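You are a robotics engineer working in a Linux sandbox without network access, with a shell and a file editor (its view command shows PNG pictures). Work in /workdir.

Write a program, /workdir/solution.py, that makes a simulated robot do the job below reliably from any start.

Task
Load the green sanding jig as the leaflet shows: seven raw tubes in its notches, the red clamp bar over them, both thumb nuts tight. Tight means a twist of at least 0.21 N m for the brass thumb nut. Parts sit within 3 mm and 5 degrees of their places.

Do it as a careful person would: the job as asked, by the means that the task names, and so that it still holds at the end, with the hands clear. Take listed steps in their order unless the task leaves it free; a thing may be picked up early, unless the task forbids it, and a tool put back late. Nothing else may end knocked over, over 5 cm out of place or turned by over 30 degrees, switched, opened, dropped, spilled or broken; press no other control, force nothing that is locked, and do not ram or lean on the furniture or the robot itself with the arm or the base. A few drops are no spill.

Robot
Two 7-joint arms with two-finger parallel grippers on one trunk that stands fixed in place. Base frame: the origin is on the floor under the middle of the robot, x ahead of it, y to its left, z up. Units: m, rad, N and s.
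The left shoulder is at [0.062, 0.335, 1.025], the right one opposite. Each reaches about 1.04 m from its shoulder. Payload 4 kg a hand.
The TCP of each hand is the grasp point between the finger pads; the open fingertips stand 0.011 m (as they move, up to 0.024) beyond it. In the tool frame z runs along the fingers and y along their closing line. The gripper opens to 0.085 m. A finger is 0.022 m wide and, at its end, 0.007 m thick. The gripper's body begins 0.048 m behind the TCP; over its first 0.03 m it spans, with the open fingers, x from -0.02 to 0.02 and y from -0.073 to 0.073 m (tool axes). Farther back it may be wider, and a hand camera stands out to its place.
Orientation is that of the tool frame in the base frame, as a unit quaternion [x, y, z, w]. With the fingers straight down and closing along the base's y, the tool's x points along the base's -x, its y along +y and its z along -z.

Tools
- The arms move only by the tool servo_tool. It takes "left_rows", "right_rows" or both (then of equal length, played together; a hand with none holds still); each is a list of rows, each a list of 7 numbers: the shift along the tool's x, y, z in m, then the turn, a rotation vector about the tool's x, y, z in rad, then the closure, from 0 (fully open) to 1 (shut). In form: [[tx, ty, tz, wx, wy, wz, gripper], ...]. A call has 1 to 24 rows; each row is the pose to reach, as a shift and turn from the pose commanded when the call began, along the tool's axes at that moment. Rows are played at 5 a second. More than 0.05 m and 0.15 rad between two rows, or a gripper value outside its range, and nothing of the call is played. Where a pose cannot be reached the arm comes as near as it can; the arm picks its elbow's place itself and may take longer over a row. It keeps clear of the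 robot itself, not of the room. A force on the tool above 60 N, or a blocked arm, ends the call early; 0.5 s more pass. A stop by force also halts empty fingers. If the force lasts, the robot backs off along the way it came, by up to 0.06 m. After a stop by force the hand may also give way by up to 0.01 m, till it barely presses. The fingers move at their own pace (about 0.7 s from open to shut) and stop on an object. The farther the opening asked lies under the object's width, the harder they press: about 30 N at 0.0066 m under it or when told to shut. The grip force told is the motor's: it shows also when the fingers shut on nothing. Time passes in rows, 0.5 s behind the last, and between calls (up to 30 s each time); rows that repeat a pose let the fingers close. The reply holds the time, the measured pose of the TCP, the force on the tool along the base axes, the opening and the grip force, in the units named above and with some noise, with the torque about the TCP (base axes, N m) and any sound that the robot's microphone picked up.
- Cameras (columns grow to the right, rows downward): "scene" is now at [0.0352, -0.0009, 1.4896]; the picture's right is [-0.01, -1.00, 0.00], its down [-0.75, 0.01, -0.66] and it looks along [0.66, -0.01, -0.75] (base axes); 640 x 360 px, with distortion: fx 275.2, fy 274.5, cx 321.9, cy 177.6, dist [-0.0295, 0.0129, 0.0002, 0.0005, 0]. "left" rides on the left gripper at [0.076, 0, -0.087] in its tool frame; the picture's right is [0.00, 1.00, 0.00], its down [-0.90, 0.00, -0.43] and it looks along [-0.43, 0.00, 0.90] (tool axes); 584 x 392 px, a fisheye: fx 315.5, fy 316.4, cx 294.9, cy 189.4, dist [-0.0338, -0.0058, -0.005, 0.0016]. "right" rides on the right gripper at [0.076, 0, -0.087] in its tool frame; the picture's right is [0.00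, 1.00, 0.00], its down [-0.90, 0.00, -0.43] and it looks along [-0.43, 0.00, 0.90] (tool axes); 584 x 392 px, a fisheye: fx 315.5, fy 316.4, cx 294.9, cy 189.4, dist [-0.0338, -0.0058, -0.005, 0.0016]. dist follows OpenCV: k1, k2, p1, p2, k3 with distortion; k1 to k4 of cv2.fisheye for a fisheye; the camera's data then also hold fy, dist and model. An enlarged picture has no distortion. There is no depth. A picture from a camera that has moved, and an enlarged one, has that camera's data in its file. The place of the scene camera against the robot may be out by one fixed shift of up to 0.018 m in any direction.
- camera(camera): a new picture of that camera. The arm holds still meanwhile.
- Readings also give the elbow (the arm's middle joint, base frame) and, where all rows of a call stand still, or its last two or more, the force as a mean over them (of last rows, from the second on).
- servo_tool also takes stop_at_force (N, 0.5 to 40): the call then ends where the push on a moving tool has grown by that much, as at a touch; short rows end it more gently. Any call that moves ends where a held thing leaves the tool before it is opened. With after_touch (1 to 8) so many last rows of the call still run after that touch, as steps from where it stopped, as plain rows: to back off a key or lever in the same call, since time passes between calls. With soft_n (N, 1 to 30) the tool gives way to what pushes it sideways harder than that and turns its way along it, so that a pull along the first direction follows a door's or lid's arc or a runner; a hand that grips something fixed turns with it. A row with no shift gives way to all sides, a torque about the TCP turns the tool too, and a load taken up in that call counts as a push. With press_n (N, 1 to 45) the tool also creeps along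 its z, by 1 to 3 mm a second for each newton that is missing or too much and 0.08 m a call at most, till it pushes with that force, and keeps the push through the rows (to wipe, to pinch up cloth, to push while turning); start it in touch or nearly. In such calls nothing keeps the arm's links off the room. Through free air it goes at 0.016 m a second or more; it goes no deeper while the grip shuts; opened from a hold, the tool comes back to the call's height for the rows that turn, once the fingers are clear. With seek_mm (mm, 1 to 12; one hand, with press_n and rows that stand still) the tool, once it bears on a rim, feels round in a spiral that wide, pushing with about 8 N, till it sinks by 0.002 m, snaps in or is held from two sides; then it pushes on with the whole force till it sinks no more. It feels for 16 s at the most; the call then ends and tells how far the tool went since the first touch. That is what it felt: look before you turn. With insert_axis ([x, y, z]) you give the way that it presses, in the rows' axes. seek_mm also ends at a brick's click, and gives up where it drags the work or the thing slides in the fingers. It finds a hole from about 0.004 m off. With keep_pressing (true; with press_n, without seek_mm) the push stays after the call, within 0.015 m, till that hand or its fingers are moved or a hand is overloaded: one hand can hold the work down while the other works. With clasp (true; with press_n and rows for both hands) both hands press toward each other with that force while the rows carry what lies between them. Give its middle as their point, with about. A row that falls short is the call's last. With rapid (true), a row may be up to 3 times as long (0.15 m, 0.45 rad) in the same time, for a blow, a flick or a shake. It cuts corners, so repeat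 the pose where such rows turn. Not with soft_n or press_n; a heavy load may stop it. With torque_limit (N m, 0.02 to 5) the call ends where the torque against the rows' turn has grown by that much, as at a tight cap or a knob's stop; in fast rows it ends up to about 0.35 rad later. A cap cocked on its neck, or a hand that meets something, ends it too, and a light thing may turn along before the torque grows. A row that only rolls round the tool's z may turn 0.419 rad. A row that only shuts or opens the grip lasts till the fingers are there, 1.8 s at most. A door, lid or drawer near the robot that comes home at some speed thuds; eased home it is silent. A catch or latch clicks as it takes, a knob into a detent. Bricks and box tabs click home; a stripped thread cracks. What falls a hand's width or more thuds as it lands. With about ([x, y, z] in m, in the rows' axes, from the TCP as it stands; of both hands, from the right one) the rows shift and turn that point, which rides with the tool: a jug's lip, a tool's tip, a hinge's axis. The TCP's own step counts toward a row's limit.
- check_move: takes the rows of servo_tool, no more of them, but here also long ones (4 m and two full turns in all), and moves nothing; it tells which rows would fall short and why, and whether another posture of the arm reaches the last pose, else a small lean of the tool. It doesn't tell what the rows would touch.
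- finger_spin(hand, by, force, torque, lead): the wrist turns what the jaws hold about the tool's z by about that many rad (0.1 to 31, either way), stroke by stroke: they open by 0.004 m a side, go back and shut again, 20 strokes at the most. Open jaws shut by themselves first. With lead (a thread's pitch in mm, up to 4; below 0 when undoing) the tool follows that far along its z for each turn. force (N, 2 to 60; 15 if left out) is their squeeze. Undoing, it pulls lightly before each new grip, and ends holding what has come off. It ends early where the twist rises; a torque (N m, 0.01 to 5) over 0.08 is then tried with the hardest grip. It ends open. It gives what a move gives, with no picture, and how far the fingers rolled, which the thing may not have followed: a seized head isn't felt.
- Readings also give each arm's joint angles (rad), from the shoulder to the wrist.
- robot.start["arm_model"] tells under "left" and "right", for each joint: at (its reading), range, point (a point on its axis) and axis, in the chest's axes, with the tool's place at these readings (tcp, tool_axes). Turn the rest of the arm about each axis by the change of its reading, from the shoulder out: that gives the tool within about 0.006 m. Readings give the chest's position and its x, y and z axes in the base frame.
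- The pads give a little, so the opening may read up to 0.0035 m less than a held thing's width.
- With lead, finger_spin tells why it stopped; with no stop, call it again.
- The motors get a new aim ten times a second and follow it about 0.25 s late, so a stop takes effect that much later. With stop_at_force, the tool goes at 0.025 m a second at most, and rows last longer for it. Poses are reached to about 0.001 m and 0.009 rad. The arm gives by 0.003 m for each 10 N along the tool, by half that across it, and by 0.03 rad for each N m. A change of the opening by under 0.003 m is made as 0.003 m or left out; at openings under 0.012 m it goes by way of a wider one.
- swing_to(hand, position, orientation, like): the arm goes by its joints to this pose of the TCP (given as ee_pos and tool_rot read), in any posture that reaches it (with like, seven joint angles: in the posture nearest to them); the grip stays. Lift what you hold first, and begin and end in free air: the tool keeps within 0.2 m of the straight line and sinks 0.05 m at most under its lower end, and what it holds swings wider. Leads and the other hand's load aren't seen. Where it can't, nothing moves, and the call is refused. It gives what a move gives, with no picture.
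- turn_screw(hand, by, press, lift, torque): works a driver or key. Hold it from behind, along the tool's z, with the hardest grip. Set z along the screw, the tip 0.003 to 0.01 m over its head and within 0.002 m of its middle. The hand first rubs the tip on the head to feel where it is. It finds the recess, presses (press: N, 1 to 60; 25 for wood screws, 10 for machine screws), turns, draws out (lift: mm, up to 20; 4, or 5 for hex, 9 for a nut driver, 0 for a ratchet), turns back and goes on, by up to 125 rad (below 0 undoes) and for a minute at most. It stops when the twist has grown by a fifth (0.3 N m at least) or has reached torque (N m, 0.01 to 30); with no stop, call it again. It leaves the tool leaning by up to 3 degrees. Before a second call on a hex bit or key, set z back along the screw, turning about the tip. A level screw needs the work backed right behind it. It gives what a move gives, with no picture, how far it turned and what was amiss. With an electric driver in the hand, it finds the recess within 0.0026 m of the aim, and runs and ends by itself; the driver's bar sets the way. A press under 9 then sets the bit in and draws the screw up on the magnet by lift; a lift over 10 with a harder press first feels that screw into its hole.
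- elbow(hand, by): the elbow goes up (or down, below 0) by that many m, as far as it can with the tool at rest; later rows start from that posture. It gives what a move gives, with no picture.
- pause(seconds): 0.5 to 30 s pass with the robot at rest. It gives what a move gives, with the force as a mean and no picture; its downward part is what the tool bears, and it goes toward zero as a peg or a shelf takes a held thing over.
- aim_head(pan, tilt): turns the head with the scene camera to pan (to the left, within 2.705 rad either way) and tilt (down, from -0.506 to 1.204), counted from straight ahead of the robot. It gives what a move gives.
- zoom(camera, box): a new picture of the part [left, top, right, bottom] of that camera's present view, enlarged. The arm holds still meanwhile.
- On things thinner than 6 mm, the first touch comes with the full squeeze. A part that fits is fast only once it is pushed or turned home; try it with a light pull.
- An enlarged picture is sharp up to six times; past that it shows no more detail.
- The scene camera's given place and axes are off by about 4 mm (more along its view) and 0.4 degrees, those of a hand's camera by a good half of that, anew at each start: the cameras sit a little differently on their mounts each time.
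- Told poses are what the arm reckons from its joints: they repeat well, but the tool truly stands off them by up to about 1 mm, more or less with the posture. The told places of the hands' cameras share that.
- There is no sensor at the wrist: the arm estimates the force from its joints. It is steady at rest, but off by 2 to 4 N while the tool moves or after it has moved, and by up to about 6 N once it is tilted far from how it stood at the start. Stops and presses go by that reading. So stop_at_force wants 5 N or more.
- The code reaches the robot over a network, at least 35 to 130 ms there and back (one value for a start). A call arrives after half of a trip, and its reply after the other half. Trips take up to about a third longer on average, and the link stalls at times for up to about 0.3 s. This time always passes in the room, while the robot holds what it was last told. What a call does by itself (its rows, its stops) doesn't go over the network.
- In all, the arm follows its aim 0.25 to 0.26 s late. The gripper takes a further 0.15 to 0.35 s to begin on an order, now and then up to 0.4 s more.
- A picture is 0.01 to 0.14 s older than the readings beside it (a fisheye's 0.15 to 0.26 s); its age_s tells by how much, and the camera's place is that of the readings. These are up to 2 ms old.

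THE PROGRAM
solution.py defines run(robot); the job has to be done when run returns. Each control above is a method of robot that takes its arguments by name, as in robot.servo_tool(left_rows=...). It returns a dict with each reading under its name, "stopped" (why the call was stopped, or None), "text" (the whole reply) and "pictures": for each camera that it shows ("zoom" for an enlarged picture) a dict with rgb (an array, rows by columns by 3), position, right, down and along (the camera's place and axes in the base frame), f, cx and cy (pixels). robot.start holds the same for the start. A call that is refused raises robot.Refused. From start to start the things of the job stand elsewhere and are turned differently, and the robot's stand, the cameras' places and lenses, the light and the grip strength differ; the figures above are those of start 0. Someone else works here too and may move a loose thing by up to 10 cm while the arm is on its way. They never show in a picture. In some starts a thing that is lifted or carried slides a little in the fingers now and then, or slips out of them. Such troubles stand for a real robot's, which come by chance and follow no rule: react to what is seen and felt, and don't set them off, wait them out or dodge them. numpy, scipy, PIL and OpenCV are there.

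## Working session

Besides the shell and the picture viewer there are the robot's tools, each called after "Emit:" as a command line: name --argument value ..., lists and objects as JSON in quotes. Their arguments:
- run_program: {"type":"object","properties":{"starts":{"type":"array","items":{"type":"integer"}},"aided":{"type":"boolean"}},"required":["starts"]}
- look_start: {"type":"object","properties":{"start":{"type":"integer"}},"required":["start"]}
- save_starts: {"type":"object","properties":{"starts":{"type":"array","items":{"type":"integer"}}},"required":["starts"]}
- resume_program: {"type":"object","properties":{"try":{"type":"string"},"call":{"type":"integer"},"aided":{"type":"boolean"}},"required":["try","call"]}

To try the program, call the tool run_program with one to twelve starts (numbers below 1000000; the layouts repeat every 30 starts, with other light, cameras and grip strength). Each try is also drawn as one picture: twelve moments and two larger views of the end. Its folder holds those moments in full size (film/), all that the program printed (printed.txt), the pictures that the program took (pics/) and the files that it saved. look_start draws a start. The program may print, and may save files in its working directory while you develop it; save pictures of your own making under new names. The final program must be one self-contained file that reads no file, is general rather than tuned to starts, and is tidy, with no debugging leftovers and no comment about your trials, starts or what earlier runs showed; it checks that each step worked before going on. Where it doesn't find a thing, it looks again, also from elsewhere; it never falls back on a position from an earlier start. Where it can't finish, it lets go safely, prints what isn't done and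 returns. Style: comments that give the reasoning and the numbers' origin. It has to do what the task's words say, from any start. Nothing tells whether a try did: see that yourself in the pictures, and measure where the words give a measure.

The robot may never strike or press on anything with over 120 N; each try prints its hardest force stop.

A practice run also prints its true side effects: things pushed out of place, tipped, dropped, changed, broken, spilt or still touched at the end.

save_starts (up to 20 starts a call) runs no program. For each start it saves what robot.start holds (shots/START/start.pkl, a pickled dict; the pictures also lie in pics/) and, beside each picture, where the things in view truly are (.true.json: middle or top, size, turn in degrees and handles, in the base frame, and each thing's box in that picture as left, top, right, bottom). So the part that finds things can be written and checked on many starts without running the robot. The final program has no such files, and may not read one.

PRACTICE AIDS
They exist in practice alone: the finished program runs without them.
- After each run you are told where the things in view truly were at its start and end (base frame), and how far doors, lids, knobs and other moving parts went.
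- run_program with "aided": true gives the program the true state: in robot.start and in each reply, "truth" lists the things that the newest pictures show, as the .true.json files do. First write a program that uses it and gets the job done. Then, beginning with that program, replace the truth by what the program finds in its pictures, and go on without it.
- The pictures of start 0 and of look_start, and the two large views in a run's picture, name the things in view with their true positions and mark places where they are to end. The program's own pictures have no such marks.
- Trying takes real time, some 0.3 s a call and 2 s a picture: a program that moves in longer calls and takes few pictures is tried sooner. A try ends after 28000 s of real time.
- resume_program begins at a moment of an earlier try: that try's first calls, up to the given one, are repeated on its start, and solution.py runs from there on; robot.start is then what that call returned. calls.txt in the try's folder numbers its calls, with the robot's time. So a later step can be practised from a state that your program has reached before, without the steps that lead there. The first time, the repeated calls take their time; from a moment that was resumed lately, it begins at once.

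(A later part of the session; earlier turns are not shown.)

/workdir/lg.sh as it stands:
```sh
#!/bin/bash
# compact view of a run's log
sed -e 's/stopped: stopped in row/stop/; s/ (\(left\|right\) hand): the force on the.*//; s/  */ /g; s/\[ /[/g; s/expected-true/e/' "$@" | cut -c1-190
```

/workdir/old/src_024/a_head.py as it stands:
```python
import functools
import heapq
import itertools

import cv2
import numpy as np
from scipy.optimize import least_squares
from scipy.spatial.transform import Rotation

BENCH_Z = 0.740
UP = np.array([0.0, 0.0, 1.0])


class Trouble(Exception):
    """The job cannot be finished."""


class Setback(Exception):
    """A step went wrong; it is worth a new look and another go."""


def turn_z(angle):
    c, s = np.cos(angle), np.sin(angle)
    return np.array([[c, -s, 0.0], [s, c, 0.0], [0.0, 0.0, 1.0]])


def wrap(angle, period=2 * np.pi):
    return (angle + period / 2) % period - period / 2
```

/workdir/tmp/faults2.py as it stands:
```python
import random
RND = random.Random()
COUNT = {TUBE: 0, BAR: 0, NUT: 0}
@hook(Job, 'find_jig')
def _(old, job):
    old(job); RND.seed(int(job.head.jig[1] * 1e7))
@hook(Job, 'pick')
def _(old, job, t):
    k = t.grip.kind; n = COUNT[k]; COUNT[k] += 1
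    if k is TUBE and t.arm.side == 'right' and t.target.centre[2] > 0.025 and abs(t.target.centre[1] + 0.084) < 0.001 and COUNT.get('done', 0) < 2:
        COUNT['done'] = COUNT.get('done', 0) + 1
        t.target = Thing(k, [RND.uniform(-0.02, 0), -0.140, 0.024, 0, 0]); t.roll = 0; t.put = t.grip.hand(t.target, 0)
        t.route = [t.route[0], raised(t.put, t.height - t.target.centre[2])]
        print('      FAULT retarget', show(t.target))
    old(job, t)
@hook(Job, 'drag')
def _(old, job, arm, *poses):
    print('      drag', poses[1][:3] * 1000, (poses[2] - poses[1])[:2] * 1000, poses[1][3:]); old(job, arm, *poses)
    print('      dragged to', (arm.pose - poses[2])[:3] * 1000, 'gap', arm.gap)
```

```bash
cd /workdir; for s in 173 233 122 150; do echo == $s; ./lg.sh runs/029_start$s/log.txt | grep -B1 -A4 "drag \[\|NOEND" | grep -v "^ end\|nutx\|carried\|located\|^--" | sed -e 's/seated \[[^]]*\]//; s/survey [a-z]*//' | cut -c1-140 | head -34; done
```

```text
== 173
 drag [84.2 -65.8 48.5] [-25. 0.3] [1.6 0.3 0. ]
 [72] stop 9
 [73] MOVED tube[85. 5. 16. -91. 0.] -> tube[82. 5. 16. -91. 0.] hand 79 -> 74
 dragged to [-0.3 4.2 -12.5] gap 0.0
[79] t 156   moved ['tube[82. 5. 16. -91. 0.]']
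 drag [80.5 -66.2 48.5] [-25. 0.6] [1.5 0.3 0. ]
 [88] stop 9
 [89] MOVED tube[82. 4. 16. -91. 0.] -> tube[77. 4. 16. -90. 0.] hand 77 -> 73
 dragged to [1.2 3.9 -12.7] gap 0.0
[95] t 200   moved ['tube[77. 4. 16. -90. 0.]']
 drag [-16.9 -141.2 36.7] [-50. -0.3] [0. -0. 0.]
 [231] stop 8
 [232] MOVED tube[-16. -140. 6. 0. 0.] -> tube[-63. -140. 6. 0. 0.] hand 30 -> 57
 dragged to [2.3 0.8 -0.7] gap 0.0
 [233] MOVED tube[-63. -140. 6. 0. 0.] -> tube[-64. -138. 6. 1. 0.] hand 30 -> 31
 drag [-4. -139.5 36.7] [-50. 0.] [-0. 0. 0.]
 [246] stop 8
 [247] MOVED tube[-63. -137. 6. 1. 0.] -> tube[-110. -138. 6. 1. 0.] hand 67 -> 33
 dragged to [3.1 0.2 -0.7] gap 0.0
 [248] MOVED tube[-110. -138. 6. 1. 0.] -> tube[-111. -135. 6. 0. 0.] hand 67 -> 67
 drag [-1.5 -141.2 36.7] [-50. -0.] [0. -0. 0.]
 [280] stop 8
 [281] MOVED tube[-1. -140. 6. 0. 0.] -> tube[-49. -140. 6. 0. 0.] hand 30 -> 57
 dragged to [1.9 0.2 -0.9] gap 0.0
[287] t 591   moved ['tube[-49. -138. 6. 0. 0.]']
 drag [-4.5 -139.3 38.1] [-50. 0.2] [-0. 0.5 0. ]
 [296] stop 8
 [297] MOVED tube[-48. -138. 6. 0. 0.] -> tube[-89. -142. 6. -1. 0.] hand 55 -> 32
 dragged to [8.4 -2.2 0.1] gap 0.0
[303] t 632   moved ['tube[-90. -142. 6. 0. 0.]']
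 [329] MOVED bar[-48. 194. 6. -4. 0.] -> bar[19. 184. 6. -5. 0.] hand 106 -> 58
 NOEND bar 0.26 0.45 -0.50 -0.50
Looking again: the bar may have shifted
[339] t 698   moved ['bar[20. 188. 6. -5. 0.]']
== 233
 drag [84.4 -71.5 48.1] [-25. 0.4] [1.6 0.4 0. ]
 [72] stop 9
 [73] MOVED tube[85. 5. 16. -91. 0.] -> tube[76. 6. 16. -89. 0.] hand 84 -> 77
 dragged to [0.1 6.4 -11.4] gap 0.0
 [74] MOVED tube[76. 6. 16. -89. 0.] -> tube[77. 6. 16. -88. 0.] hand 76 -> 76
 drag [-18.5 -140.5 36.7] [-50. 0.1] [-0. 0. 0.]
 [216] stop 8
 [217] MOVED tube[-19. -140. 6. 0. 0.] -> tube[-67. -139. 6. 0. 0.] hand 31 -> 56
 dragged to [2.2 0.8 -0.3] gap 0.0
 [218] MOVED tube[-67. -139. 6. 0. 0.] -> tube[-67. -137. 6. 1. 0.] hand 30 -> 31
 drag [-6.8 -138.2 36.7] [-50. -0.] [0. -0. 0.]
 [231] stop 8
 [232] MOVED tube[-66. -136. 6. 1. 0.] -> tube[-114. -137. 6. 1. 0.] hand 67 -> 33
 dragged to [2.5 0.6 -0.1] gap 0.0
[238] t 455   moved ['tube[-114. -138. 6. 1. 0.]']
 drag [-16.6 -140.4 36.7] [-50. 0.2] [-0. 0. 0.]
 [266] stop 7
 [267] MOVED tube[-17. -140. 6. 0. 0.] -> tube[-63. -139. 6. 0. 0.] hand 31 -> 55
 dragged to [3.2 1.2 -0.3] gap 0.0
[273] t 526   moved ['tube[-63. -138. 6. 0. 0.]']
 drag [-3.1 -139.7 36.7] [-50. 0.2] [-0. 0. 0.]
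 [281] stop 7
 [282] MOVED tube[-63. -137. 6. 0. 0.] -> tube[-109. -137. 6. 0. 0.] hand 68 -> 34
 dragged to [4.1 0.3 -0. ] gap 0.0
[288] t 560   moved ['tube[-110. -135. 6. 0. 0.]']
== 122
 drag [-18.4 -141.4 36.7] [-50. -0.2] [0. -0. 0.]
 [177] stop 9
 [178] MOVED tube[-19. -140. 6. 0. 0.] -> tube[-65. -140. 6. 0. 0.] hand 31 -> 55
 dragged to [3.1 0.5 -0.1] gap 0.0
[185] t 343   moved ['tube[-65. -138. 6. 0. 0.]']
 drag [-130.1 -138.8 38. ] [-90. 0.3] [-0. 0.2 0. ]
 [193] stop 8
 [194] MOVED tube[-65. -138. 6. 0. 0.] -> tube[-111. -135. 6. 0. 0.] hand 72 -> 117
 [195] MOVED tube[-111. -135. 6. 0. 0.] -> tube[-137. -137. 17. 0. 0.] hand 74 -> 111
 dragged to [1.4 0.6 -4.1] gap 0.0
 drag [53.4 -141. 36.7] [-90. -0.1] [0. -0. 0.]
 [228] stop 9
 [229] MOVED tube[-7. -139. 6. 0. 0.] -> tube[-53. -140. 6. 0. 0.] hand 69 -> 33
 [230] MOVED tube[-53. -140. 6. 0. 0.] -> tube[-93. -140. 6. 0. 0.] hand 66 -> 36
 dragged to [1.8 0.2 0. ] gap 0.0
 drag [-153.3 -138.2 36.7] [-50. 0.4] [-0. 0. 0.]
 [244] stop 9
 [245] MOVED tube[-93. -137. 6. 0. 0.] -> tube[-140. -137. 6. 0. 0.] hand 67 -> 112
 dragged to [2.4 0.3 -0.4] gap 0.0
[251] t 491   moved ['tube[-141. -137. 6. 0. 0.]']
== 150
 drag [-14.9 -142.2 36.7] [-50. 0.4] [-0. 0. 0.]
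 [177] stop 10
 [178] MOVED tube[-14. -141. 6. -1. 0.] -> tube[-61. -141. 6. 0. 0.] hand 30 -> 56
 dragged to [3.4 0.5 -1.2] gap 0.0
[184] t 334   moved ['tube[-61. -138. 6. 0. 0.]']
 drag [-19.1 -140.7 36.7] [-50. 0.] [-0. -0. 0.]
 [229] stop 8
 [230] MOVED tube[-19. -140. 6. 0. 0.] -> tube[-64. -140. 6. 0. 0.] hand 30 -> 55
 dragged to [3.3 0.5 -1.2] gap 0.0
 [231] MOVED tube[-64. -140. 6. 0. 0.] -> tube[-64. -137. 6. 0. 0.] hand 30 -> 30
 drag [-5.1 -139. 36.7] [-50. 0.5] [-0. -0. 0.]
 [244] stop 10
 [245] MOVED tube[-64. -137. 6. 0. 0.] -> tube[-111. -138. 6. 0. 0.] hand 67 -> 32
 dragged to [3. 0.1 -1.2] gap 0.0
[251] t 476   moved ['tube[-112. -135. 6. 0. 0.]']
```

```bash
cd /workdir && ls && wc -l src/*.py && cat mk.sh && cat src/a_head.py src/b_cam.py
```

```text
__pycache__
base.py
base2.py
dev.py
lg.sh
mk.sh
mkres.py
mont.py
old
pics
runs
shots
sm.sh
solution.py
src
start0
t1.py
t10.py
t11.py
t12.py
t13.py
t14.py
t15.py
t16.py
t17.py
t18.py
t2.py
t20.py
t21.py
t3.py
t4.py
t5.py
t6.py
t7.py
t8.py
t9.py
t_ba.py
t_kin.py
tmp
vis.py
   58 src/a_head.py
  262 src/b_cam.py
  222 src/c_arm.py
  188 src/d_things.py
   87 src/e_room.py
  184 src/f_plan.py
  342 src/g_job.py
   64 src/t_collect.py
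   26 src/t_geo.py
  128 src/z_debug.py
 1561 total
#!/bin/bash
cd /workdir; cat src/[a-k]_*.py "$@" > solution.py; python3 -m py_compile solution.py && wc -l solution.py
"""Load the sanding jig: seven tubes into the notches, the clamp bar over them, both nuts tight.

The jig is bolted to its bench, so all geometry is kept in the jig's frame: the origin lies on
the bench under the middle of the plate, x runs along the notches away from the robot, y to the
left and z up. Each camera is first calibrated on the jig. Then every go starts from a fresh look
of the head at the whole bench, measures one thing closely with a hand's camera, and plans a grip
and a route against a box model of the room. Whatever goes wrong ends in letting go and looking
again. Lengths are in m and angles in rad.
"""
import contextlib
import functools
import heapq
import itertools

import cv2
import numpy as np
from scipy.spatial.transform import Rotation

BENCH_Z = 0.740                  # height of the bench top; the calibration takes up any rest
UP = np.array([0.0, 0.0, 1.0])
ACROSS = np.linspace(-1, 1, 9)


class Trouble(Exception):
    """The job cannot be finished."""


class Setback(Exception):
    """A step went wrong; it is worth a new look and another go."""


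def turn_z(angle):
    c, s = np.cos(angle), np.sin(angle)
    return np.array([[c, -s, 0.0], [s, c, 0.0], [0.0, 0.0, 1.0]])


def turn_y(angle):
    c, s = np.cos(angle), np.sin(angle)
    return np.array([[c, 0.0, s], [0.0, 1.0, 0.0], [-s, 0.0, c]])


def wrap(angle, period=2 * np.pi):
    return (angle + period / 2) % period - period / 2


def block(x, y, z):
    """All points with these coordinates; for three ranges, the corners of a box."""
    return np.array(list(itertools.product(x, y, z)), float)


def ring(radius, count):
    angles = (np.arange(count) + 0.5) * 2 * np.pi / count
    return radius * np.c_[np.cos(angles), np.sin(angles), np.zeros(count)]


def grid(x, y, z, step):
    """A level raster of points; rows go with x and columns with y."""
    return np.stack(np.meshgrid(np.arange(*x, step), np.arange(*y, step), [z], indexing='ij'), -1)[:, :, 0]


# ------------------------------------------------------------------------------------ cameras
# A hand's camera in the tool frame, from the robot's data: place, and right, down and along.
LENS = np.array([0.076, 0.0, -0.087])
LENS_AXES = np.array([[0.0, 1.0, 0.0], [-0.9027, 0.0, -0.4303], [-0.4303, 0.0, 0.9027]])


class Camera:
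    """One camera with its own mounting error and its own idea of where the jig stands."""

    def __init__(self, robot, name, raw, jig, arm=None):
        self.robot, self.name, self.raw, self.arm = robot, name, raw, arm
        # x, y and turn of the jig in the base frame; shift and turn of the true camera in its own axes
        self.setting = np.r_[jig, np.zeros(6)]
        self.grey = None         # the tint of the bare bench, which is this camera's colour cast

    @property
    def jig(self):
        return self.setting[:3]

    def told(self, picture):
        """Place and axes (base frame) that the robot reckons for a picture."""
        axes = np.array([picture['right'], picture['down'], picture['along']])
        if self.arm is None:
            return np.array(picture['position']), axes
        # A hand camera's place is taken from the TCP reading, which the moves go by too.
        return self.arm.told_position + LENS @ LENS_AXES.T @ axes, axes

    def place(self, told, setting=None):
        """The true place and axes, in the jig's frame, for a told place and axes."""
        position, axes = told
        setting = self.setting if setting is None else setting
        position = position + setting[3:6] @ axes - [setting[0], setting[1], BENCH_Z]
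        return position @ turn_z(setting[2]), cv2.Rodrigues(setting[6:])[0] @ axes @ turn_z(setting[2])

    def look(self, points):
        """An enlarged picture of the part of the view that holds these points."""
        if self.arm is None:
            told = self.told(self.raw)
        else:
            tool = self.arm.told_rotation
            told = self.arm.told_position + tool.apply(LENS), tool.apply(LENS_AXES)
        position, axes = self.place(told)
        local = (np.asarray(points) - position) @ axes.T
        slope = local[:, :2] / local[:, 2:]
        if self.arm is not None:
            slope[:, 1] = np.minimum(slope[:, 1], 0.15)        # lower down it only sees the fingers
            size = np.linalg.norm(slope, axis=1, keepdims=True) + 1e-9
            slope *= np.arctan(size) / size                    # a fisheye's pixels go with the angle
        pixels = slope * self.raw['f'] + [self.raw['cx'], self.raw['cy']]
        whole = np.array(self.raw['rgb'].shape[1::-1])
        half = np.clip(np.ptp(pixels, axis=0) / 2 + 8, whole / 12, whole / 2)      # sharp up to six times
        middle = np.clip((pixels.max(0) + pixels.min(0)) / 2, half, whole - half)
        box = [int(v) for v in np.r_[middle - half, middle + half]]
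        picture = self.robot.zoom(camera=self.name, box=box)['pictures']['zoom']
        return View(self, self.told(picture), picture['rgb'], picture['f'], [picture['cx'], picture['cy']])


class View:
    """An enlarged picture, which is a plain pinhole image."""

    def __init__(self, camera, told, rgb, f, centre):
        self.camera, self.told, self.f, self.centre = camera, told, f, np.array(centre)
        self.log = np.log(cv2.GaussianBlur(np.float32(rgb), (0, 0), 0.8) + 4)
        self.tint = self.log[..., :2] - self.log[..., 1:]      # log R/G and log G/B: the same in light and shade
        # The fingers fill a hand camera's picture from 0.09 rad below its axis on.
        self.last_row = rgb.shape[0] - 1 if camera.arm is None else min(rgb.shape[0] - 1, centre[1] + 0.09 * f)
        self.maps = {}

    @property
    def eye(self):
        return self.camera.place(self.told)[0]

    def project(self, points, setting=None):
        position, axes = self.camera.place(self.told, setting)
        local = (points - position) @ axes.T
        return local[..., :2] / local[..., 2:] * self.f + self.centre

    def pick(self, image, pixels):
        """The image's values at these pixels; NaN where the picture shows nothing of use."""
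        flat = np.float32(pixels).reshape(len(pixels), -1, 2)
        values = cv2.remap(image, flat, None, cv2.INTER_LINEAR, borderValue=(np.nan,) * 3)
        values[flat[..., 1] > self.last_row] = np.nan
        return values.reshape(pixels.shape[:-1] + image.shape[2:])

    def sample(self, stuff, points):
        """How much the picture looks like the stuff at these points."""
        return self.pick(self.likeness(stuff), self.project(points))

    def likeness(self, stuff):
        if stuff not in self.maps:
            self.maps[stuff] = np.float32(likeness(self, stuff))
        return self.maps[stuff]


def likeness(view, stuff):
    """A map from 0 to 1 of where a view shows some stuff. Tints count from the bench's grey, and
    each ramp runs from the nearest other tint in the room to that of the stuff."""
    if stuff == 'not green':
        return 1 - view.likeness('green')
    grey = view.camera.grey if view.camera.grey is not None else np.median(view.tint, axis=(0, 1))
    a, b = np.moveaxis(view.tint - grey, -1, 0)

    def ramp(value, none, full):
        return np.clip((value - none) / (full - none), 0, 1)

    if stuff == 'green':
        return ramp(a, 0, -0.35)
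    if stuff == 'red':
        return ramp(a - b, 0.1, 0.8) * ramp(a, 0.1, 0.3)
    if stuff == 'brass':
        return ramp(b - a, 0.1, 0.7) * ramp(b, 0.2, 0.5)
    if stuff == 'wood':          # tubes hide much of the cradle, so they count half
        return np.maximum(ramp(b, 0.12, 0.24) * ramp(b - a, 0.6, 0.4) * ramp(a, 0.6, 0.4), view.likeness('brown') / 2)
    # Raw steel is a faint brown: warmer than the bench, less yellow than wood and less red than
    # the bar. A highlight washes the tint out as much as it brightens.
    shine = np.clip(np.exp(view.log[..., 1] - np.median(view.log[..., 1])), 1, 2)
    brown = np.minimum.reduce([ramp((a + 0.4 * b) * shine, 0.04, 0.16), ramp(b - 0.3 * a, 0.2, 0.09), ramp(a, 0.45, 0.25)])
    # Where wood or red borders on grey the blend looks brown too, but only in a thin line.
    return cv2.morphologyEx(cv2.medianBlur(np.float32(brown), 3), cv2.MORPH_OPEN, np.ones((3, 3)))


# ------------------------------------------------------------------------- fitting to pictures
EDGE_NOISE = 0.0015              # scatter of one edge point, reflections included
EDGE_BIAS = 0.002                # how much too fat or thin blur and ramps can make a whole outline


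class Outline:
    """Marks along the silhouette of a convex body, which a view should show as the edge of some
    stuff. A placing (a Setting or a Thing) says where the body's points lie and are seen."""

    def __init__(self, view, stuff, corners, placing, spacing, only_along=None):
        self.view, self.image = view, view.likeness(stuff)
        pixels = np.float32(placing.project(view, corners))
        corners = corners[cv2.convexHull(pixels, clockwise=False, returnPoints=False)[:, 0]]
        points, ways = [], []
        for a, b in zip(corners, np.roll(corners, -1, axis=0)):
            length = np.linalg.norm(b - a)
            if only_along is None or abs((b - a) @ only_along) > length / 2:
                count = int(length / spacing) + 1
                points += [a + (b - a) * (i + 0.5) / count for i in range(count)]
                ways += [(b - a) / length] * count
        self.points, self.ways = np.array(points), np.array(ways)

    def search(self, placing, reach):
        """Find, across the line at each mark and within reach, where the stuff ends most sharply."""
        pixels = placing.project(self.view, self.points)
        along = placing.project(self.view, self.points + 1e-4 * self.ways) - pixels
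        along /= np.linalg.norm(along, axis=1, keepdims=True)
        self.outward = along[:, ::-1] * [1, -1]
        self.scale = np.linalg.norm(placing.world(self.points) - self.view.eye, axis=1).mean() / self.view.f
        soft = max(1.2, 0.0004 / self.scale)                   # pixels: just above the lens blur
        half, span = int(5 * soft), int(2 * reach / self.scale) + 1        # both in half pixels
        across = np.arange(-span - half, span + half + 1) / 2
        spots = (pixels[:, None, None] + across[:, None, None] * self.outward[:, None, None]
                 + np.array([-1.2, 0, 1.2])[:, None] * soft * along[:, None, None])
        profile = self.view.pick(self.image, spots).mean(2)
        offsets = np.arange(-half, half + 1) / 2
        kernel = -offsets * np.exp(-0.5 * (offsets / soft) ** 2)
        fall = np.lib.stride_tricks.sliding_window_view(profile, len(kernel), axis=1) @ (kernel / kernel[:half].sum())
        self.seen = np.isfinite(fall[:, span])
        fall = np.nan_to_num(fall)
        best = fall.argmax(1)
        inner = np.clip(best, 1, 2 * span - 1)
        left, peak, right = (fall[np.arange(len(fall)), inner + k] for k in (-1, 0, 1))
        shift = (inner - span + np.clip(0.5 * (left - right) / (left - 2 * peak + right - 1e-9), -1, 1)) / 2
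        self.edge = pixels + shift[:, None] * self.outward
        # A fall of under 0.12 is grain; from 0.32 on it is a clear edge.
        self.strength = np.where(self.seen & (best == inner), np.clip(peak / 0.2 - 0.6, 0, 1), 0)

    def misses(self, placing):
        return ((placing.project(self.view, self.points) - self.edge) * self.outward).sum(1) * self.scale

    def hits(self, placing):
        """How many marks lie on an edge."""
        return (self.strength * (np.abs(self.misses(placing)) < EDGE_BIAS)).sum()


def fit(outlines, placing, guess, spread, reaches):
    """Shift the values till placing(values) puts the outlines on the pictures' edges, searching
    ever closer. spread is how far each value may plausibly lie from its guess."""
    values, spread = np.array(guess, float), np.array(spread, float)
    # Each outline gets an unknown for its bias, or that would be mistaken for distance.
    swell = np.repeat(np.eye(len(outlines)), [len(outline.points) for outline in outlines], axis=0) * EDGE_BIAS

    def misses(values):
        return np.concatenate([outline.misses(placing(values)) for outline in outlines])

    for reach in reaches:
        for outline in outlines:
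            outline.search(placing(values), reach)
        strength = np.concatenate([outline.strength for outline in outlines])
        miss = misses(values)
        slopes = np.c_[np.stack([misses(values + nudge) - miss for nudge in np.diag(spread) * 1e-3], 1) * 1e3, swell]
        pull = np.r_[(guess - values) / spread, np.zeros(len(outlines))]
        change = np.zeros_like(pull)
        for tolerance in (reach, reach / 2, reach / 4, reach / 4):         # stray edges lose their say
            weight = strength / (1 + ((miss + slopes @ change) / tolerance) ** 2) / EDGE_NOISE ** 2
            change = np.linalg.solve(slopes.T * weight @ slopes + np.eye(len(pull)), pull - slopes.T * weight @ miss)
        values += change[:len(values)] * spread
    return values


# The jig's own marks, as measured on it: green plate, white label and four hexagon bolts.
PLATE = block((-0.158, 0.158), (-0.128, 0.128), (0, 0.010))
LABEL = block((-0.0487, -0.0313), (-0.0558, 0.0558), (0.0102,))
BOLTS = [np.vstack([ring(0.0062, 6) + [x, y, z] for z in (0.010, 0.0145)])
         for x in (-0.040, 0.136) for y in (-0.116, 0.116)]
# Spots on the bare plate; on the label, the bench and the combs next to them; on the bench alone.
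GREEN_SPOTS = np.vstack([block((-0.051, -0.027), 0.05 * ACROSS, (0.010,)),
                         block(0.14 * ACROSS, (-0.124, -0.105, 0.105, 0.124), (0.010,)),
                         block((-0.07, 0.0, 0.04, 0.085), 0.09 * ACROSS, (0.010,))])
PLAIN_SPOTS = np.vstack([block((-0.044, -0.039, -0.034), 0.05 * ACROSS, (0.010,)),
                         block(0.14 * ACROSS, (-0.145, -0.133, 0.133, 0.145), (0.005,)),
                         block((-0.116, -0.102, 0.102, 0.116), 0.09 * ACROSS, (0.022,))])
GREY_SPOTS = np.vstack([block(0.14 * ACROSS, (-0.135, 0.135, 0.145), (0,)), block((-0.19, -0.175), 0.2 * ACROSS, (0,))])


def spot_jig(camera, views, reach, step, turns=(0,)):
    """Move the camera's idea of the jig to where green and plain spots fit the views best.
    Returns their contrast there, which is about 0.7 for a jig in plain sight."""
    shifts = grid((-reach, reach), (-reach, reach), 0, step).reshape(-1, 1, 3)

    def greenness(spots):
        values = np.hstack([view.sample('green', spots + shifts) for view in views])
        return np.nansum(values, 1) / (np.isfinite(values).sum(1) + 10)    # few spots in view prove little

    contrast = np.array([greenness(GREEN_SPOTS @ turn_z(turn).T) - greenness(PLAIN_SPOTS @ turn_z(turn).T)
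                         for turn in turns])
    turn, shift = np.unravel_index(contrast.argmax(), contrast.shape)
    camera.setting[:3] += np.r_[(turn_z(camera.jig[2]) @ shifts[shift, 0])[:2], turns[turn]]
    return contrast.max()


class Setting:
    """The jig as a camera with this setting would see it."""

    def __init__(self, values):
        self.values = values

    def world(self, points):
        return points

    def project(self, view, points):
        return view.project(points, self.values)


def calibrate(camera, views):
    """Fit the jig's place and the camera's mounting error to the jig's marks, and take the colour
    cast. Returns the share of the marks' outlines that lie on an edge."""
    # The robot's data give a hand camera's place to a few mm, the head's to 18 mm, and axes to 0.4 degrees.
    spread = [0.05, 0.05, 0.05] + [0.004 if camera.arm else 0.012] * 3 + [0.006] * 3
    rough = Setting(camera.setting)
    marks = [Outline(view, 'not green', mark, rough, 0.005) for view in views for mark in BOLTS + [LABEL]]
    # Only the plate's long sides are clean: the end stops stand on its short ones.
    sides = [Outline(view, 'green', PLATE, rough, 0.012, only_along=[1, 0, 0]) for view in views]
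    camera.setting = fit(marks + sides, Setting, camera.setting, spread, (0.006, 0.004, 0.003, 0.002, 0.0015))
    camera.grey = np.nanmedian(np.vstack([view.pick(view.tint, view.project(GREY_SPOTS)) for view in views]), axis=0)
    for view in views:
        view.maps.clear()
    return sum(mark.hits(Setting(camera.setting)) for mark in marks) / (sum(mark.seen.sum() for mark in marks) + 10)
```

```bash
cd /workdir && cat src/g_job.py
```

```text
# ------------------------------------------------------------------------------------ the job
AHEAD = 0.70                     # only where the head begins to look: a bench within the arms' reach
BENCH_HALVES = [block(ACROSS * 0.23 - 0.02, y, (0.01,)) for y in ((-0.42, 0.1), (-0.13, 0.36))]
# Views of the jig for a hand's calibration, as x, y, heading, tilt and height. They differ widely
# in heading, so that the mounting error can be told from the jig's place.
CALIBRATION_VIEWS = ((-0.06, 0, -0.4, 0.35, 0.25), (0.07, 0, 0, 0.45, 0.25), (-0.06, -0.02, 0.7, 0.25, 0.22),
                     (-0.04, -0.07, 1.5, 0.3, 0.2), (-0.04, 0.06, 1.5, 0.45, 0.2))
# What has to be free for tubes and bar to go in.
WORK_SPACE = boxes(((-0.15, 0.15), (-0.10, 0.10), (0.011, 0.1)), ((-0.125, -0.095), (-0.13, 0.13), (0.011, 0.1)))
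# How far from its place a seated thing may seem to the head. The stops hold a tube to 1 mm, while
# one that rides on a stop seems at least 7 mm off. A nut seems to move by 6 mm as it runs down.
SEATED = {TUBE: 0.0055, BAR: 0.004, NUT: 0.012}
LEAD = 0.00125                   # the pitch of an M8 thread
NUT_SEAT = 0.0545                # a nut's middle when it bears on the bar, 37.7 rad down the thread
RUN_DOWN = 34                    # rad: leaves 0.7 mm, since a nut that bears alone levers the bar up
TIGHT = 0.21                     # N m, as asked


class Job:
    def __init__(self, robot):
        self.robot = robot
        self.arms = [Arm(robot, side, (AHEAD, 0, 0)) for side in ('left', 'right')]
        self.head, self.calibrated = None, False
        self.empty = [place for kind in PLACES for place in PLACES[kind]]      # in the leaflet's order
        self.spun = {}           # for each stud that a nut has sunk onto, how far that is run down
        self.twists = {}         # for each such stud, the twists with which its nut has resisted
        self.failures = []       # hand poses of grips that came to nothing
        self.doubted = []        # things that were let go again because their ends did not show
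        self.drags = 0
        self.setbacks = 0        # since a place was last filled

    def work(self):
        for _ in range(40):      # ten things, with room for relays and second goes
            try:
                if not self.calibrated:
                    self.find_jig()
                things = self.survey()
                if self.empty:
                    self.load(things)
                elif self.undone():
                    self.tighten()
                else:
                    return
            except (Setback, self.robot.Refused) as setback:
                print('Looking again: %s' % setback)
                self.setbacks += 1
                if self.setbacks > 10:
                    raise Trouble('go after go went wrong') from setback
            for arm in self.arms:
                arm.withdraw()
        raise Trouble('it takes too many goes')

    def undone(self):
        """What is not done, in words."""
        missing = ['%d %s(s) not in place' % (count, kind.name) for kind in PLACES
                   if (count := sum(place.kind is kind for place in self.empty))]
        return missing + ['the %s nut not tight' % arm.side for arm, place in zip(self.arms, PLACES[NUT])
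                          if not self.is_tight(place)]

    # Looking

    def find_jig(self):
        """Clear the head's view, find the jig and calibrate all three cameras on it."""
        for arm in self.arms:
            arm.move(np.r_[arm.park_pose[0], arm.pose[1:]])    # straight back first: the shelf is beside it
            arm.park()
        if not any(self.calibrate_head(pan) for pan in (0, 0.35, -0.35)):
            raise Trouble('the head does not find the jig')
        for arm in self.arms:
            arm.eye.setting[:3] = self.head.jig
            if not any(self.calibrate_hand(arm, shift) for shift in (0, -0.03)):
                raise Trouble('the %s hand does not make out the jig' % arm.side)
        self.calibrated = True

    def calibrate_head(self, pan):
        self.robot.aim_head(pan=pan, tilt=0.84)                # the bench lies 0.75 m below the head
        raw = self.robot.camera(camera='scene')['pictures']['scene']
        head = self.head = Camera(self.robot, 'scene', raw, (AHEAD, AHEAD * np.tan(pan), 0))
        wide = head.look(block((-0.3, 0.3), (-0.55, 0.5), (0,)))
        if spot_jig(head, [wide], 0.2, 0.008, np.radians(np.arange(-12, 13, 4))) < 0.25:
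            return False
        views = [head.look(part) for part in [PLATE] + BENCH_HALVES]
        spot_jig(head, views, 0.016, 0.002, np.radians(np.arange(-3, 4)))
        return calibrate(head, views) > 0.35

    def calibrate_hand(self, arm, shift):
        views = []
        arm.go(arm.gate)
        for x, y, heading, tilt, height in CALIBRATION_VIEWS:
            arm.go(arm.viewing(np.array([x + shift, -arm.sign * y, 0.01]), -arm.sign * heading, tilt, height))
            views.append(arm.eye.look(block(0.16 * ACROSS, 0.13 * ACROSS, (0.01,))))
        arm.withdraw()
        spot_jig(arm.eye, views, 0.04, 0.002)                  # the head's idea may be 2 cm out
        return calibrate(arm.eye, views) > 0.35

    @property
    def seats(self):
        """The places that a thing can sit in: a nut counts only where it was felt to sink."""
        return PLACES[TUBE] + PLACES[BAR] + list(self.spun)

    def seat_of(self, thing):
        return next((place for place in self.seats if thing.distance(place) < SEATED[place.kind]), None)

    def survey(self):
        """Look at the whole bench and note which places are empty; returns the things seen."""
        things = find_things([self.head.look(half) for half in BENCH_HALVES], self.seats)
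        if all(place.kind is not TUBE for place in self.empty) and PLACES[BAR][0] in map(self.seat_of, things):
            # The tubes were seen seated before the bar went on, and under it they cannot move.
            things = [thing for thing in things if thing.kind is not TUBE] + PLACES[TUBE]
        taken = [self.seat_of(thing) for thing in things]
        empty = [place for kind in PLACES for place in PLACES[kind] if place not in taken]
        if len(empty) < len(self.empty):
            self.setbacks = 0
        self.empty = empty
        for nut, place in zip(things, taken):
            if self.spun.get(place):
                self.check_run_down(nut, place)
        return things

    def search(self, kind, things):
        """Look over the bench with the hands' cameras for a thing that the head does not see."""
        for arm in self.arms[::-1 if kind is TUBE else 1]:
            views = []
            for x, y in itertools.product((0.1, -0.1), (0.26, 0.17, 0.05)):
                target = np.array([x, arm.sign * y, 0.01])
                pose = arm.viewing(target, 0, 0.35, 0.27)
                if can_travel(arm, [pose], room_with(things)):
                    arm.go(arm.gate, pose)
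                    views.append(arm.eye.look(target + block((-0.12, 0.12), (-0.15, 0.15), (0,))))
            arm.withdraw()
            found = [thing for thing in (find_things(views, self.seats, 0.35) if views else [])
                     if thing.kind is kind and not self.seat_of(thing) and all(thing.distance(seen) > 0.02 for seen in things)]
            if found:
                return found
        self.setbacks += 3       # a third search would show no more than two
        raise Setback('no loose %s is to be seen' % kind.name)

    # Loading

    def load(self, things):
        """Move one thing: what lies in the way first, else one of the kind that is due."""
        due = self.empty[0].kind
        loose = [thing for thing in things if thing.kind is not CRADLE
                 and (not self.seat_of(thing) or thing.kind is BAR and due is TUBE)]
        # A seat fixes a thing's pose better than the head can see it.
        things = [thing if thing in loose else self.seat_of(thing) or thing for thing in things]
        in_the_way = [thing for thing in loose if shape(thing).clearance(WORK_SPACE) < 0]
        wanted = in_the_way or [thing for thing in loose if thing.kind is due] or self.search(due, things)
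        things = things + [thing for thing in wanted if thing not in things]
        places = [place for place in self.empty if place.kind is due and len(in_the_way) < 2]
        arm, thing, (poses, frame) = self.choose(sorted(wanted, key=lambda thing: -thing.centre[1]), things, places)

        arm.go(arm.gate, gap=FULL_GAP)
        views = []
        for pose in poses:
            arm.go(pose)
            views.append(arm.eye.look(frame))
        # The neighbours are measured too, and one of them goes first if it is in the way.
        near = [thing] + [other for other in loose if other is not thing and shape(other).clearance(shape(thing)) < 0.025]
        measured = {old: located(old, views, things) for old in near}
        if measured[thing] is None or thing.kind is NUT and self.seat_of(measured[thing]):
            self.failures.append(np.r_[thing.centre, 0, 0, 0])
            raise Setback('the %s is not where it was seen' % thing.kind.name)
        things = [measured.get(old) or old for old in things]
        for thing in filter(None, measured.values()):
            others = [other for other in things if other is not thing]
            transfer = plan_transfer([arm], thing, places, others, self.failures)
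            cost = transfer.cost if transfer else WORST_COST + DRAG_COST
            drag = cost > DRAG_COST + 2 and self.drags < 6 and plan_drag(arm, thing, places, others, cost - DRAG_COST)
            if drag:
                return self.drag(arm, *drag)
            if transfer:
                if not can_travel(arm, [poses[-1], transfer.approach], room_with(others)):
                    arm.go(arm.gate)
                self.failures.append(transfer.take)            # till it has worked
                self.pick(transfer)
                self.put(transfer)
                self.failures.pop()
                return
        self.failures.append(np.r_[near[0].centre, 0, 0, 0])
        raise Setback('there is no room to take the %s' % near[0].kind.name)

    def choose(self, wanted, things, places):
        """The easiest of the wanted things, the arm for it, and how that arm is to look at it."""
        room, best = room_with(things), None
        for bound in (5, 8, WORST_COST):       # a low bound ends the search early for a hard thing
            for thing in wanted:
                others = [other for other in things if other is not thing]
                transfer = plan_transfer(self.arms, thing, places, others, self.failures, bound)
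                looks = transfer and plan_looks(transfer.arm, transfer.lying, transfer.grip.along, room)
                if looks:
                    best, bound = (transfer.arm, thing, looks), transfer.cost - 0.2
            if best:
                return best
        # The head only guesses heights, so a close look may still show a way. Each go tries another.
        options = [(arm, thing, looks) for thing in wanted
                   for arm in sorted(self.arms, key=lambda arm: -arm.sign * thing.centre[1])
                   if (looks := plan_looks(arm, min(stances(arm, thing, (0,)), key=lambda stance: stance[0])[1][0], 0, room))]
        if not options:
            raise Trouble('the hands cannot get near a loose %s' % wanted[0].kind.name)
        return options[self.setbacks % len(options)]

    def drag(self, arm, over, start, end):
        """The pads have more friction than the bench, so a thing follows when they bear on it."""
        self.drags += 1
        arm.go(arm.gate, over, gap=0)
        arm.go(raised(start, 0.008), step=0.005, stop_at_force=10)
        if arm.move(raised(start, -0.008), step=0.002, stop_at_force=TOUCH):
            arm.move(np.r_[end[:2], arm.pose[2], end[3:]], step=0.004, press_n=8)

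    def pick(self, transfer):
        arm, lying = transfer.arm, transfer.lying
        arm.go(transfer.approach, gap=transfer.opening)
        arm.go(transfer.take, step=0.005, stop_at_force=10)
        arm.set_gap(0)
        self.check_grip(transfer)
        # A long thing that has shifted lengthwise feels just the same, but would sweep a wider
        # path, so the head looks for one of its ends. If the next go finds the thing at the very
        # same spot, it had not shifted, and the arm merely hides its ends.
        if lying.kind is not NUT and all(lying.distance(old) > 0.01 for old in self.doubted):
            if not lying.shows_an_end(self.head.look(lying.world(lying.kind.corners * 1.3))):
                self.doubted.append(lying)
                raise Setback('the %s may have shifted' % lying.kind.name)
        arm.go(*transfer.route, step=0.025)
        self.check_grip(transfer)

    def check_grip(self, transfer):
        # The pads give, so the opening may read 3.5 mm under the thing's width.
        if not -0.0045 < transfer.arm.gap - transfer.grip.width < 0.002:
            raise Setback('the fingers do not hold the %s' % transfer.grip.kind.name)

    def put(self, transfer):
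        arm, kind, put = transfer.arm, transfer.grip.kind, transfer.put
        if kind is TUBE:
            arm.move(raised(put, 0.016), step=0.005, stop_at_force=8)      # free air down to 7 mm over the stops
        arm.move(raised(put, -0.002), step=0.002, stop_at_force=TOUCH)
        if kind is not TUBE and arm.pose[2] > put[2] + 0.004:
            # The holes are at most 1 mm wider than the studs, so they may have to be felt for.
            down = arm.told_rotation.inv().apply(-UP)
            arm.play([[0, 0, 0, 0, 0, 0, 1]] * 5, press_n=TOUCH, seek_mm=4, insert_axis=down.tolist())
        self.check_grip(transfer)
        # On top of a stud or of the combs it stands 9 mm high or more; less is a slide in the fingers.
        if arm.pose[2] > put[2] + 0.0065:
            if not arm.move(transfer.route[-1], step=0.005, stop_at_force=15):
                arm.go(*transfer.route[::-1], step=0.025)
            raise Setback('the %s does not go down into its place' % kind.name)
        for place in PLACES[NUT]:
            if transfer.target.distance(place) < 0.001:
                self.spun[place], self.twists[place] = 0.0, []
        arm.set_gap(RELEASE[kind])

    # Tightening

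    def is_tight(self, place):
        """One stroke's reading scatters by 0.07 N m, so two have to reach the asked twist."""
        return sum(twist >= TIGHT for twist in self.twists.get(place, [])) >= 2

    def tighten(self):
        """Run both nuts down, then tighten them by turns, so that the bar stays level."""
        pairs = list(zip(self.arms, PLACES[NUT]))
        for arm, place in pairs:
            if self.spun[place] < RUN_DOWN - 0.3:
                self.run_down(arm, place)
        for _ in range(8):       # three strokes close the 0.7 mm
            for arm, place in pairs:
                self.twists[place].append(self.stroke(arm, place))
            if all(self.is_tight(place) for _, place in pairs):
                return
        self.setbacks += 3
        raise Setback('the nuts do not yet resist enough')

    def straddle(self, arm, place, turn=0.0):
        """Bring the open jaws down round the disc of a nut, with their tips 2 mm over the bar."""
        z = max(NUT_SEAT, place.centre[2] - self.spun[place] / (2 * np.pi) * LEAD)
        pose = np.r_[place.centre[:2], z + 0.018, arm.bearing(place.centre) + turn, 0, 0]
        arm.go(arm.gate, raised(pose, 0.04), gap=0.045)
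        arm.go(pose, step=0.005, stop_at_force=10)

    def leave(self, arm):
        """Rise off the nut and wait at the gate, out of the other hand's way."""
        arm.go(raised(arm.pose, 0.04), gap=0.045, step=0.015)
        arm.go(arm.gate)

    def run_down(self, arm, place):
        """Spin a nut down by count; the wrist's estimate is too rough to feel it land."""
        self.straddle(arm, place)
        for _ in range(8):       # a call ends after about 12 rad
            to_go = RUN_DOWN - self.spun[place]
            if to_go < 0.3:
                return self.leave(arm)
            reply = arm.read(self.robot.finger_spin(hand=arm.side, by=min(31, to_go), torque=0.3, lead=1000 * LEAD))
            self.spun[place] += abs(reply['fingers rolled'])
        raise Setback('the %s nut does not run down' % arm.side)

    def check_run_down(self, nut, place):
        """The head's line of sight meets the stud at the nut's height, good to 2 mm. A nut that
        stands well above its seat has not followed the fingers, whatever twist they felt."""
        eye = nut.views[0].eye
        z = eye[2] + (nut.centre[2] - eye[2]) * (place.centre[0] - eye[0]) / (nut.centre[0] - eye[0])
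        if z > NUT_SEAT + 0.003:
            self.spun[place], self.twists[place] = max(0, (place.centre[2] - z) / LEAD * 2 * np.pi), []
            self.setbacks += 3
            raise Setback('a nut has not come down onto the bar')

    def stroke(self, arm, place):
        """Roll a nut on by 1.2 rad with the hardest grip, which slips at about 0.3 N m and so
        cannot harm the thread. Returns the twist with which the nut resisted."""
        def mean_twist(count):
            readings = []
            for _ in range(count):
                if arm.play([[0, 0, 0, 0, 0, 0.06, arm.closure]]):
                    raise Setback('the %s hand was stopped on its nut' % arm.side)
                readings.append(arm.twist)
            return np.mean(readings)

        self.straddle(arm, place, turn=0.6)
        arm.set_gap(0)
        if abs(arm.gap - 2 * NUT.half[1]) > 0.0045:
            del self.spun[place], self.twists[place]
            raise Setback('there is no nut on the %s stud' % arm.side)
        mean_twist(4)            # the pads take up the load
        # A reading scatters by 0.13 N m and holds the joint's own friction. So it is averaged,
        # and the same roll with open jaws is taken off.
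        loaded = mean_twist(16)
        arm.set_gap(0.045)
        free = mean_twist(6)
        self.leave(arm)
        return loaded - free


def run(robot):
    job = Job(robot)
    try:
        job.work()
        print('Done: the jig is loaded and both nuts are tight.')
    except (Trouble, Setback, robot.Refused) as trouble:
        for arm in job.arms:
            with contextlib.suppress(Trouble, robot.Refused):
                arm.withdraw()
        print('Not done, as %s: %s.' % (trouble, ', '.join(job.undone())))
```

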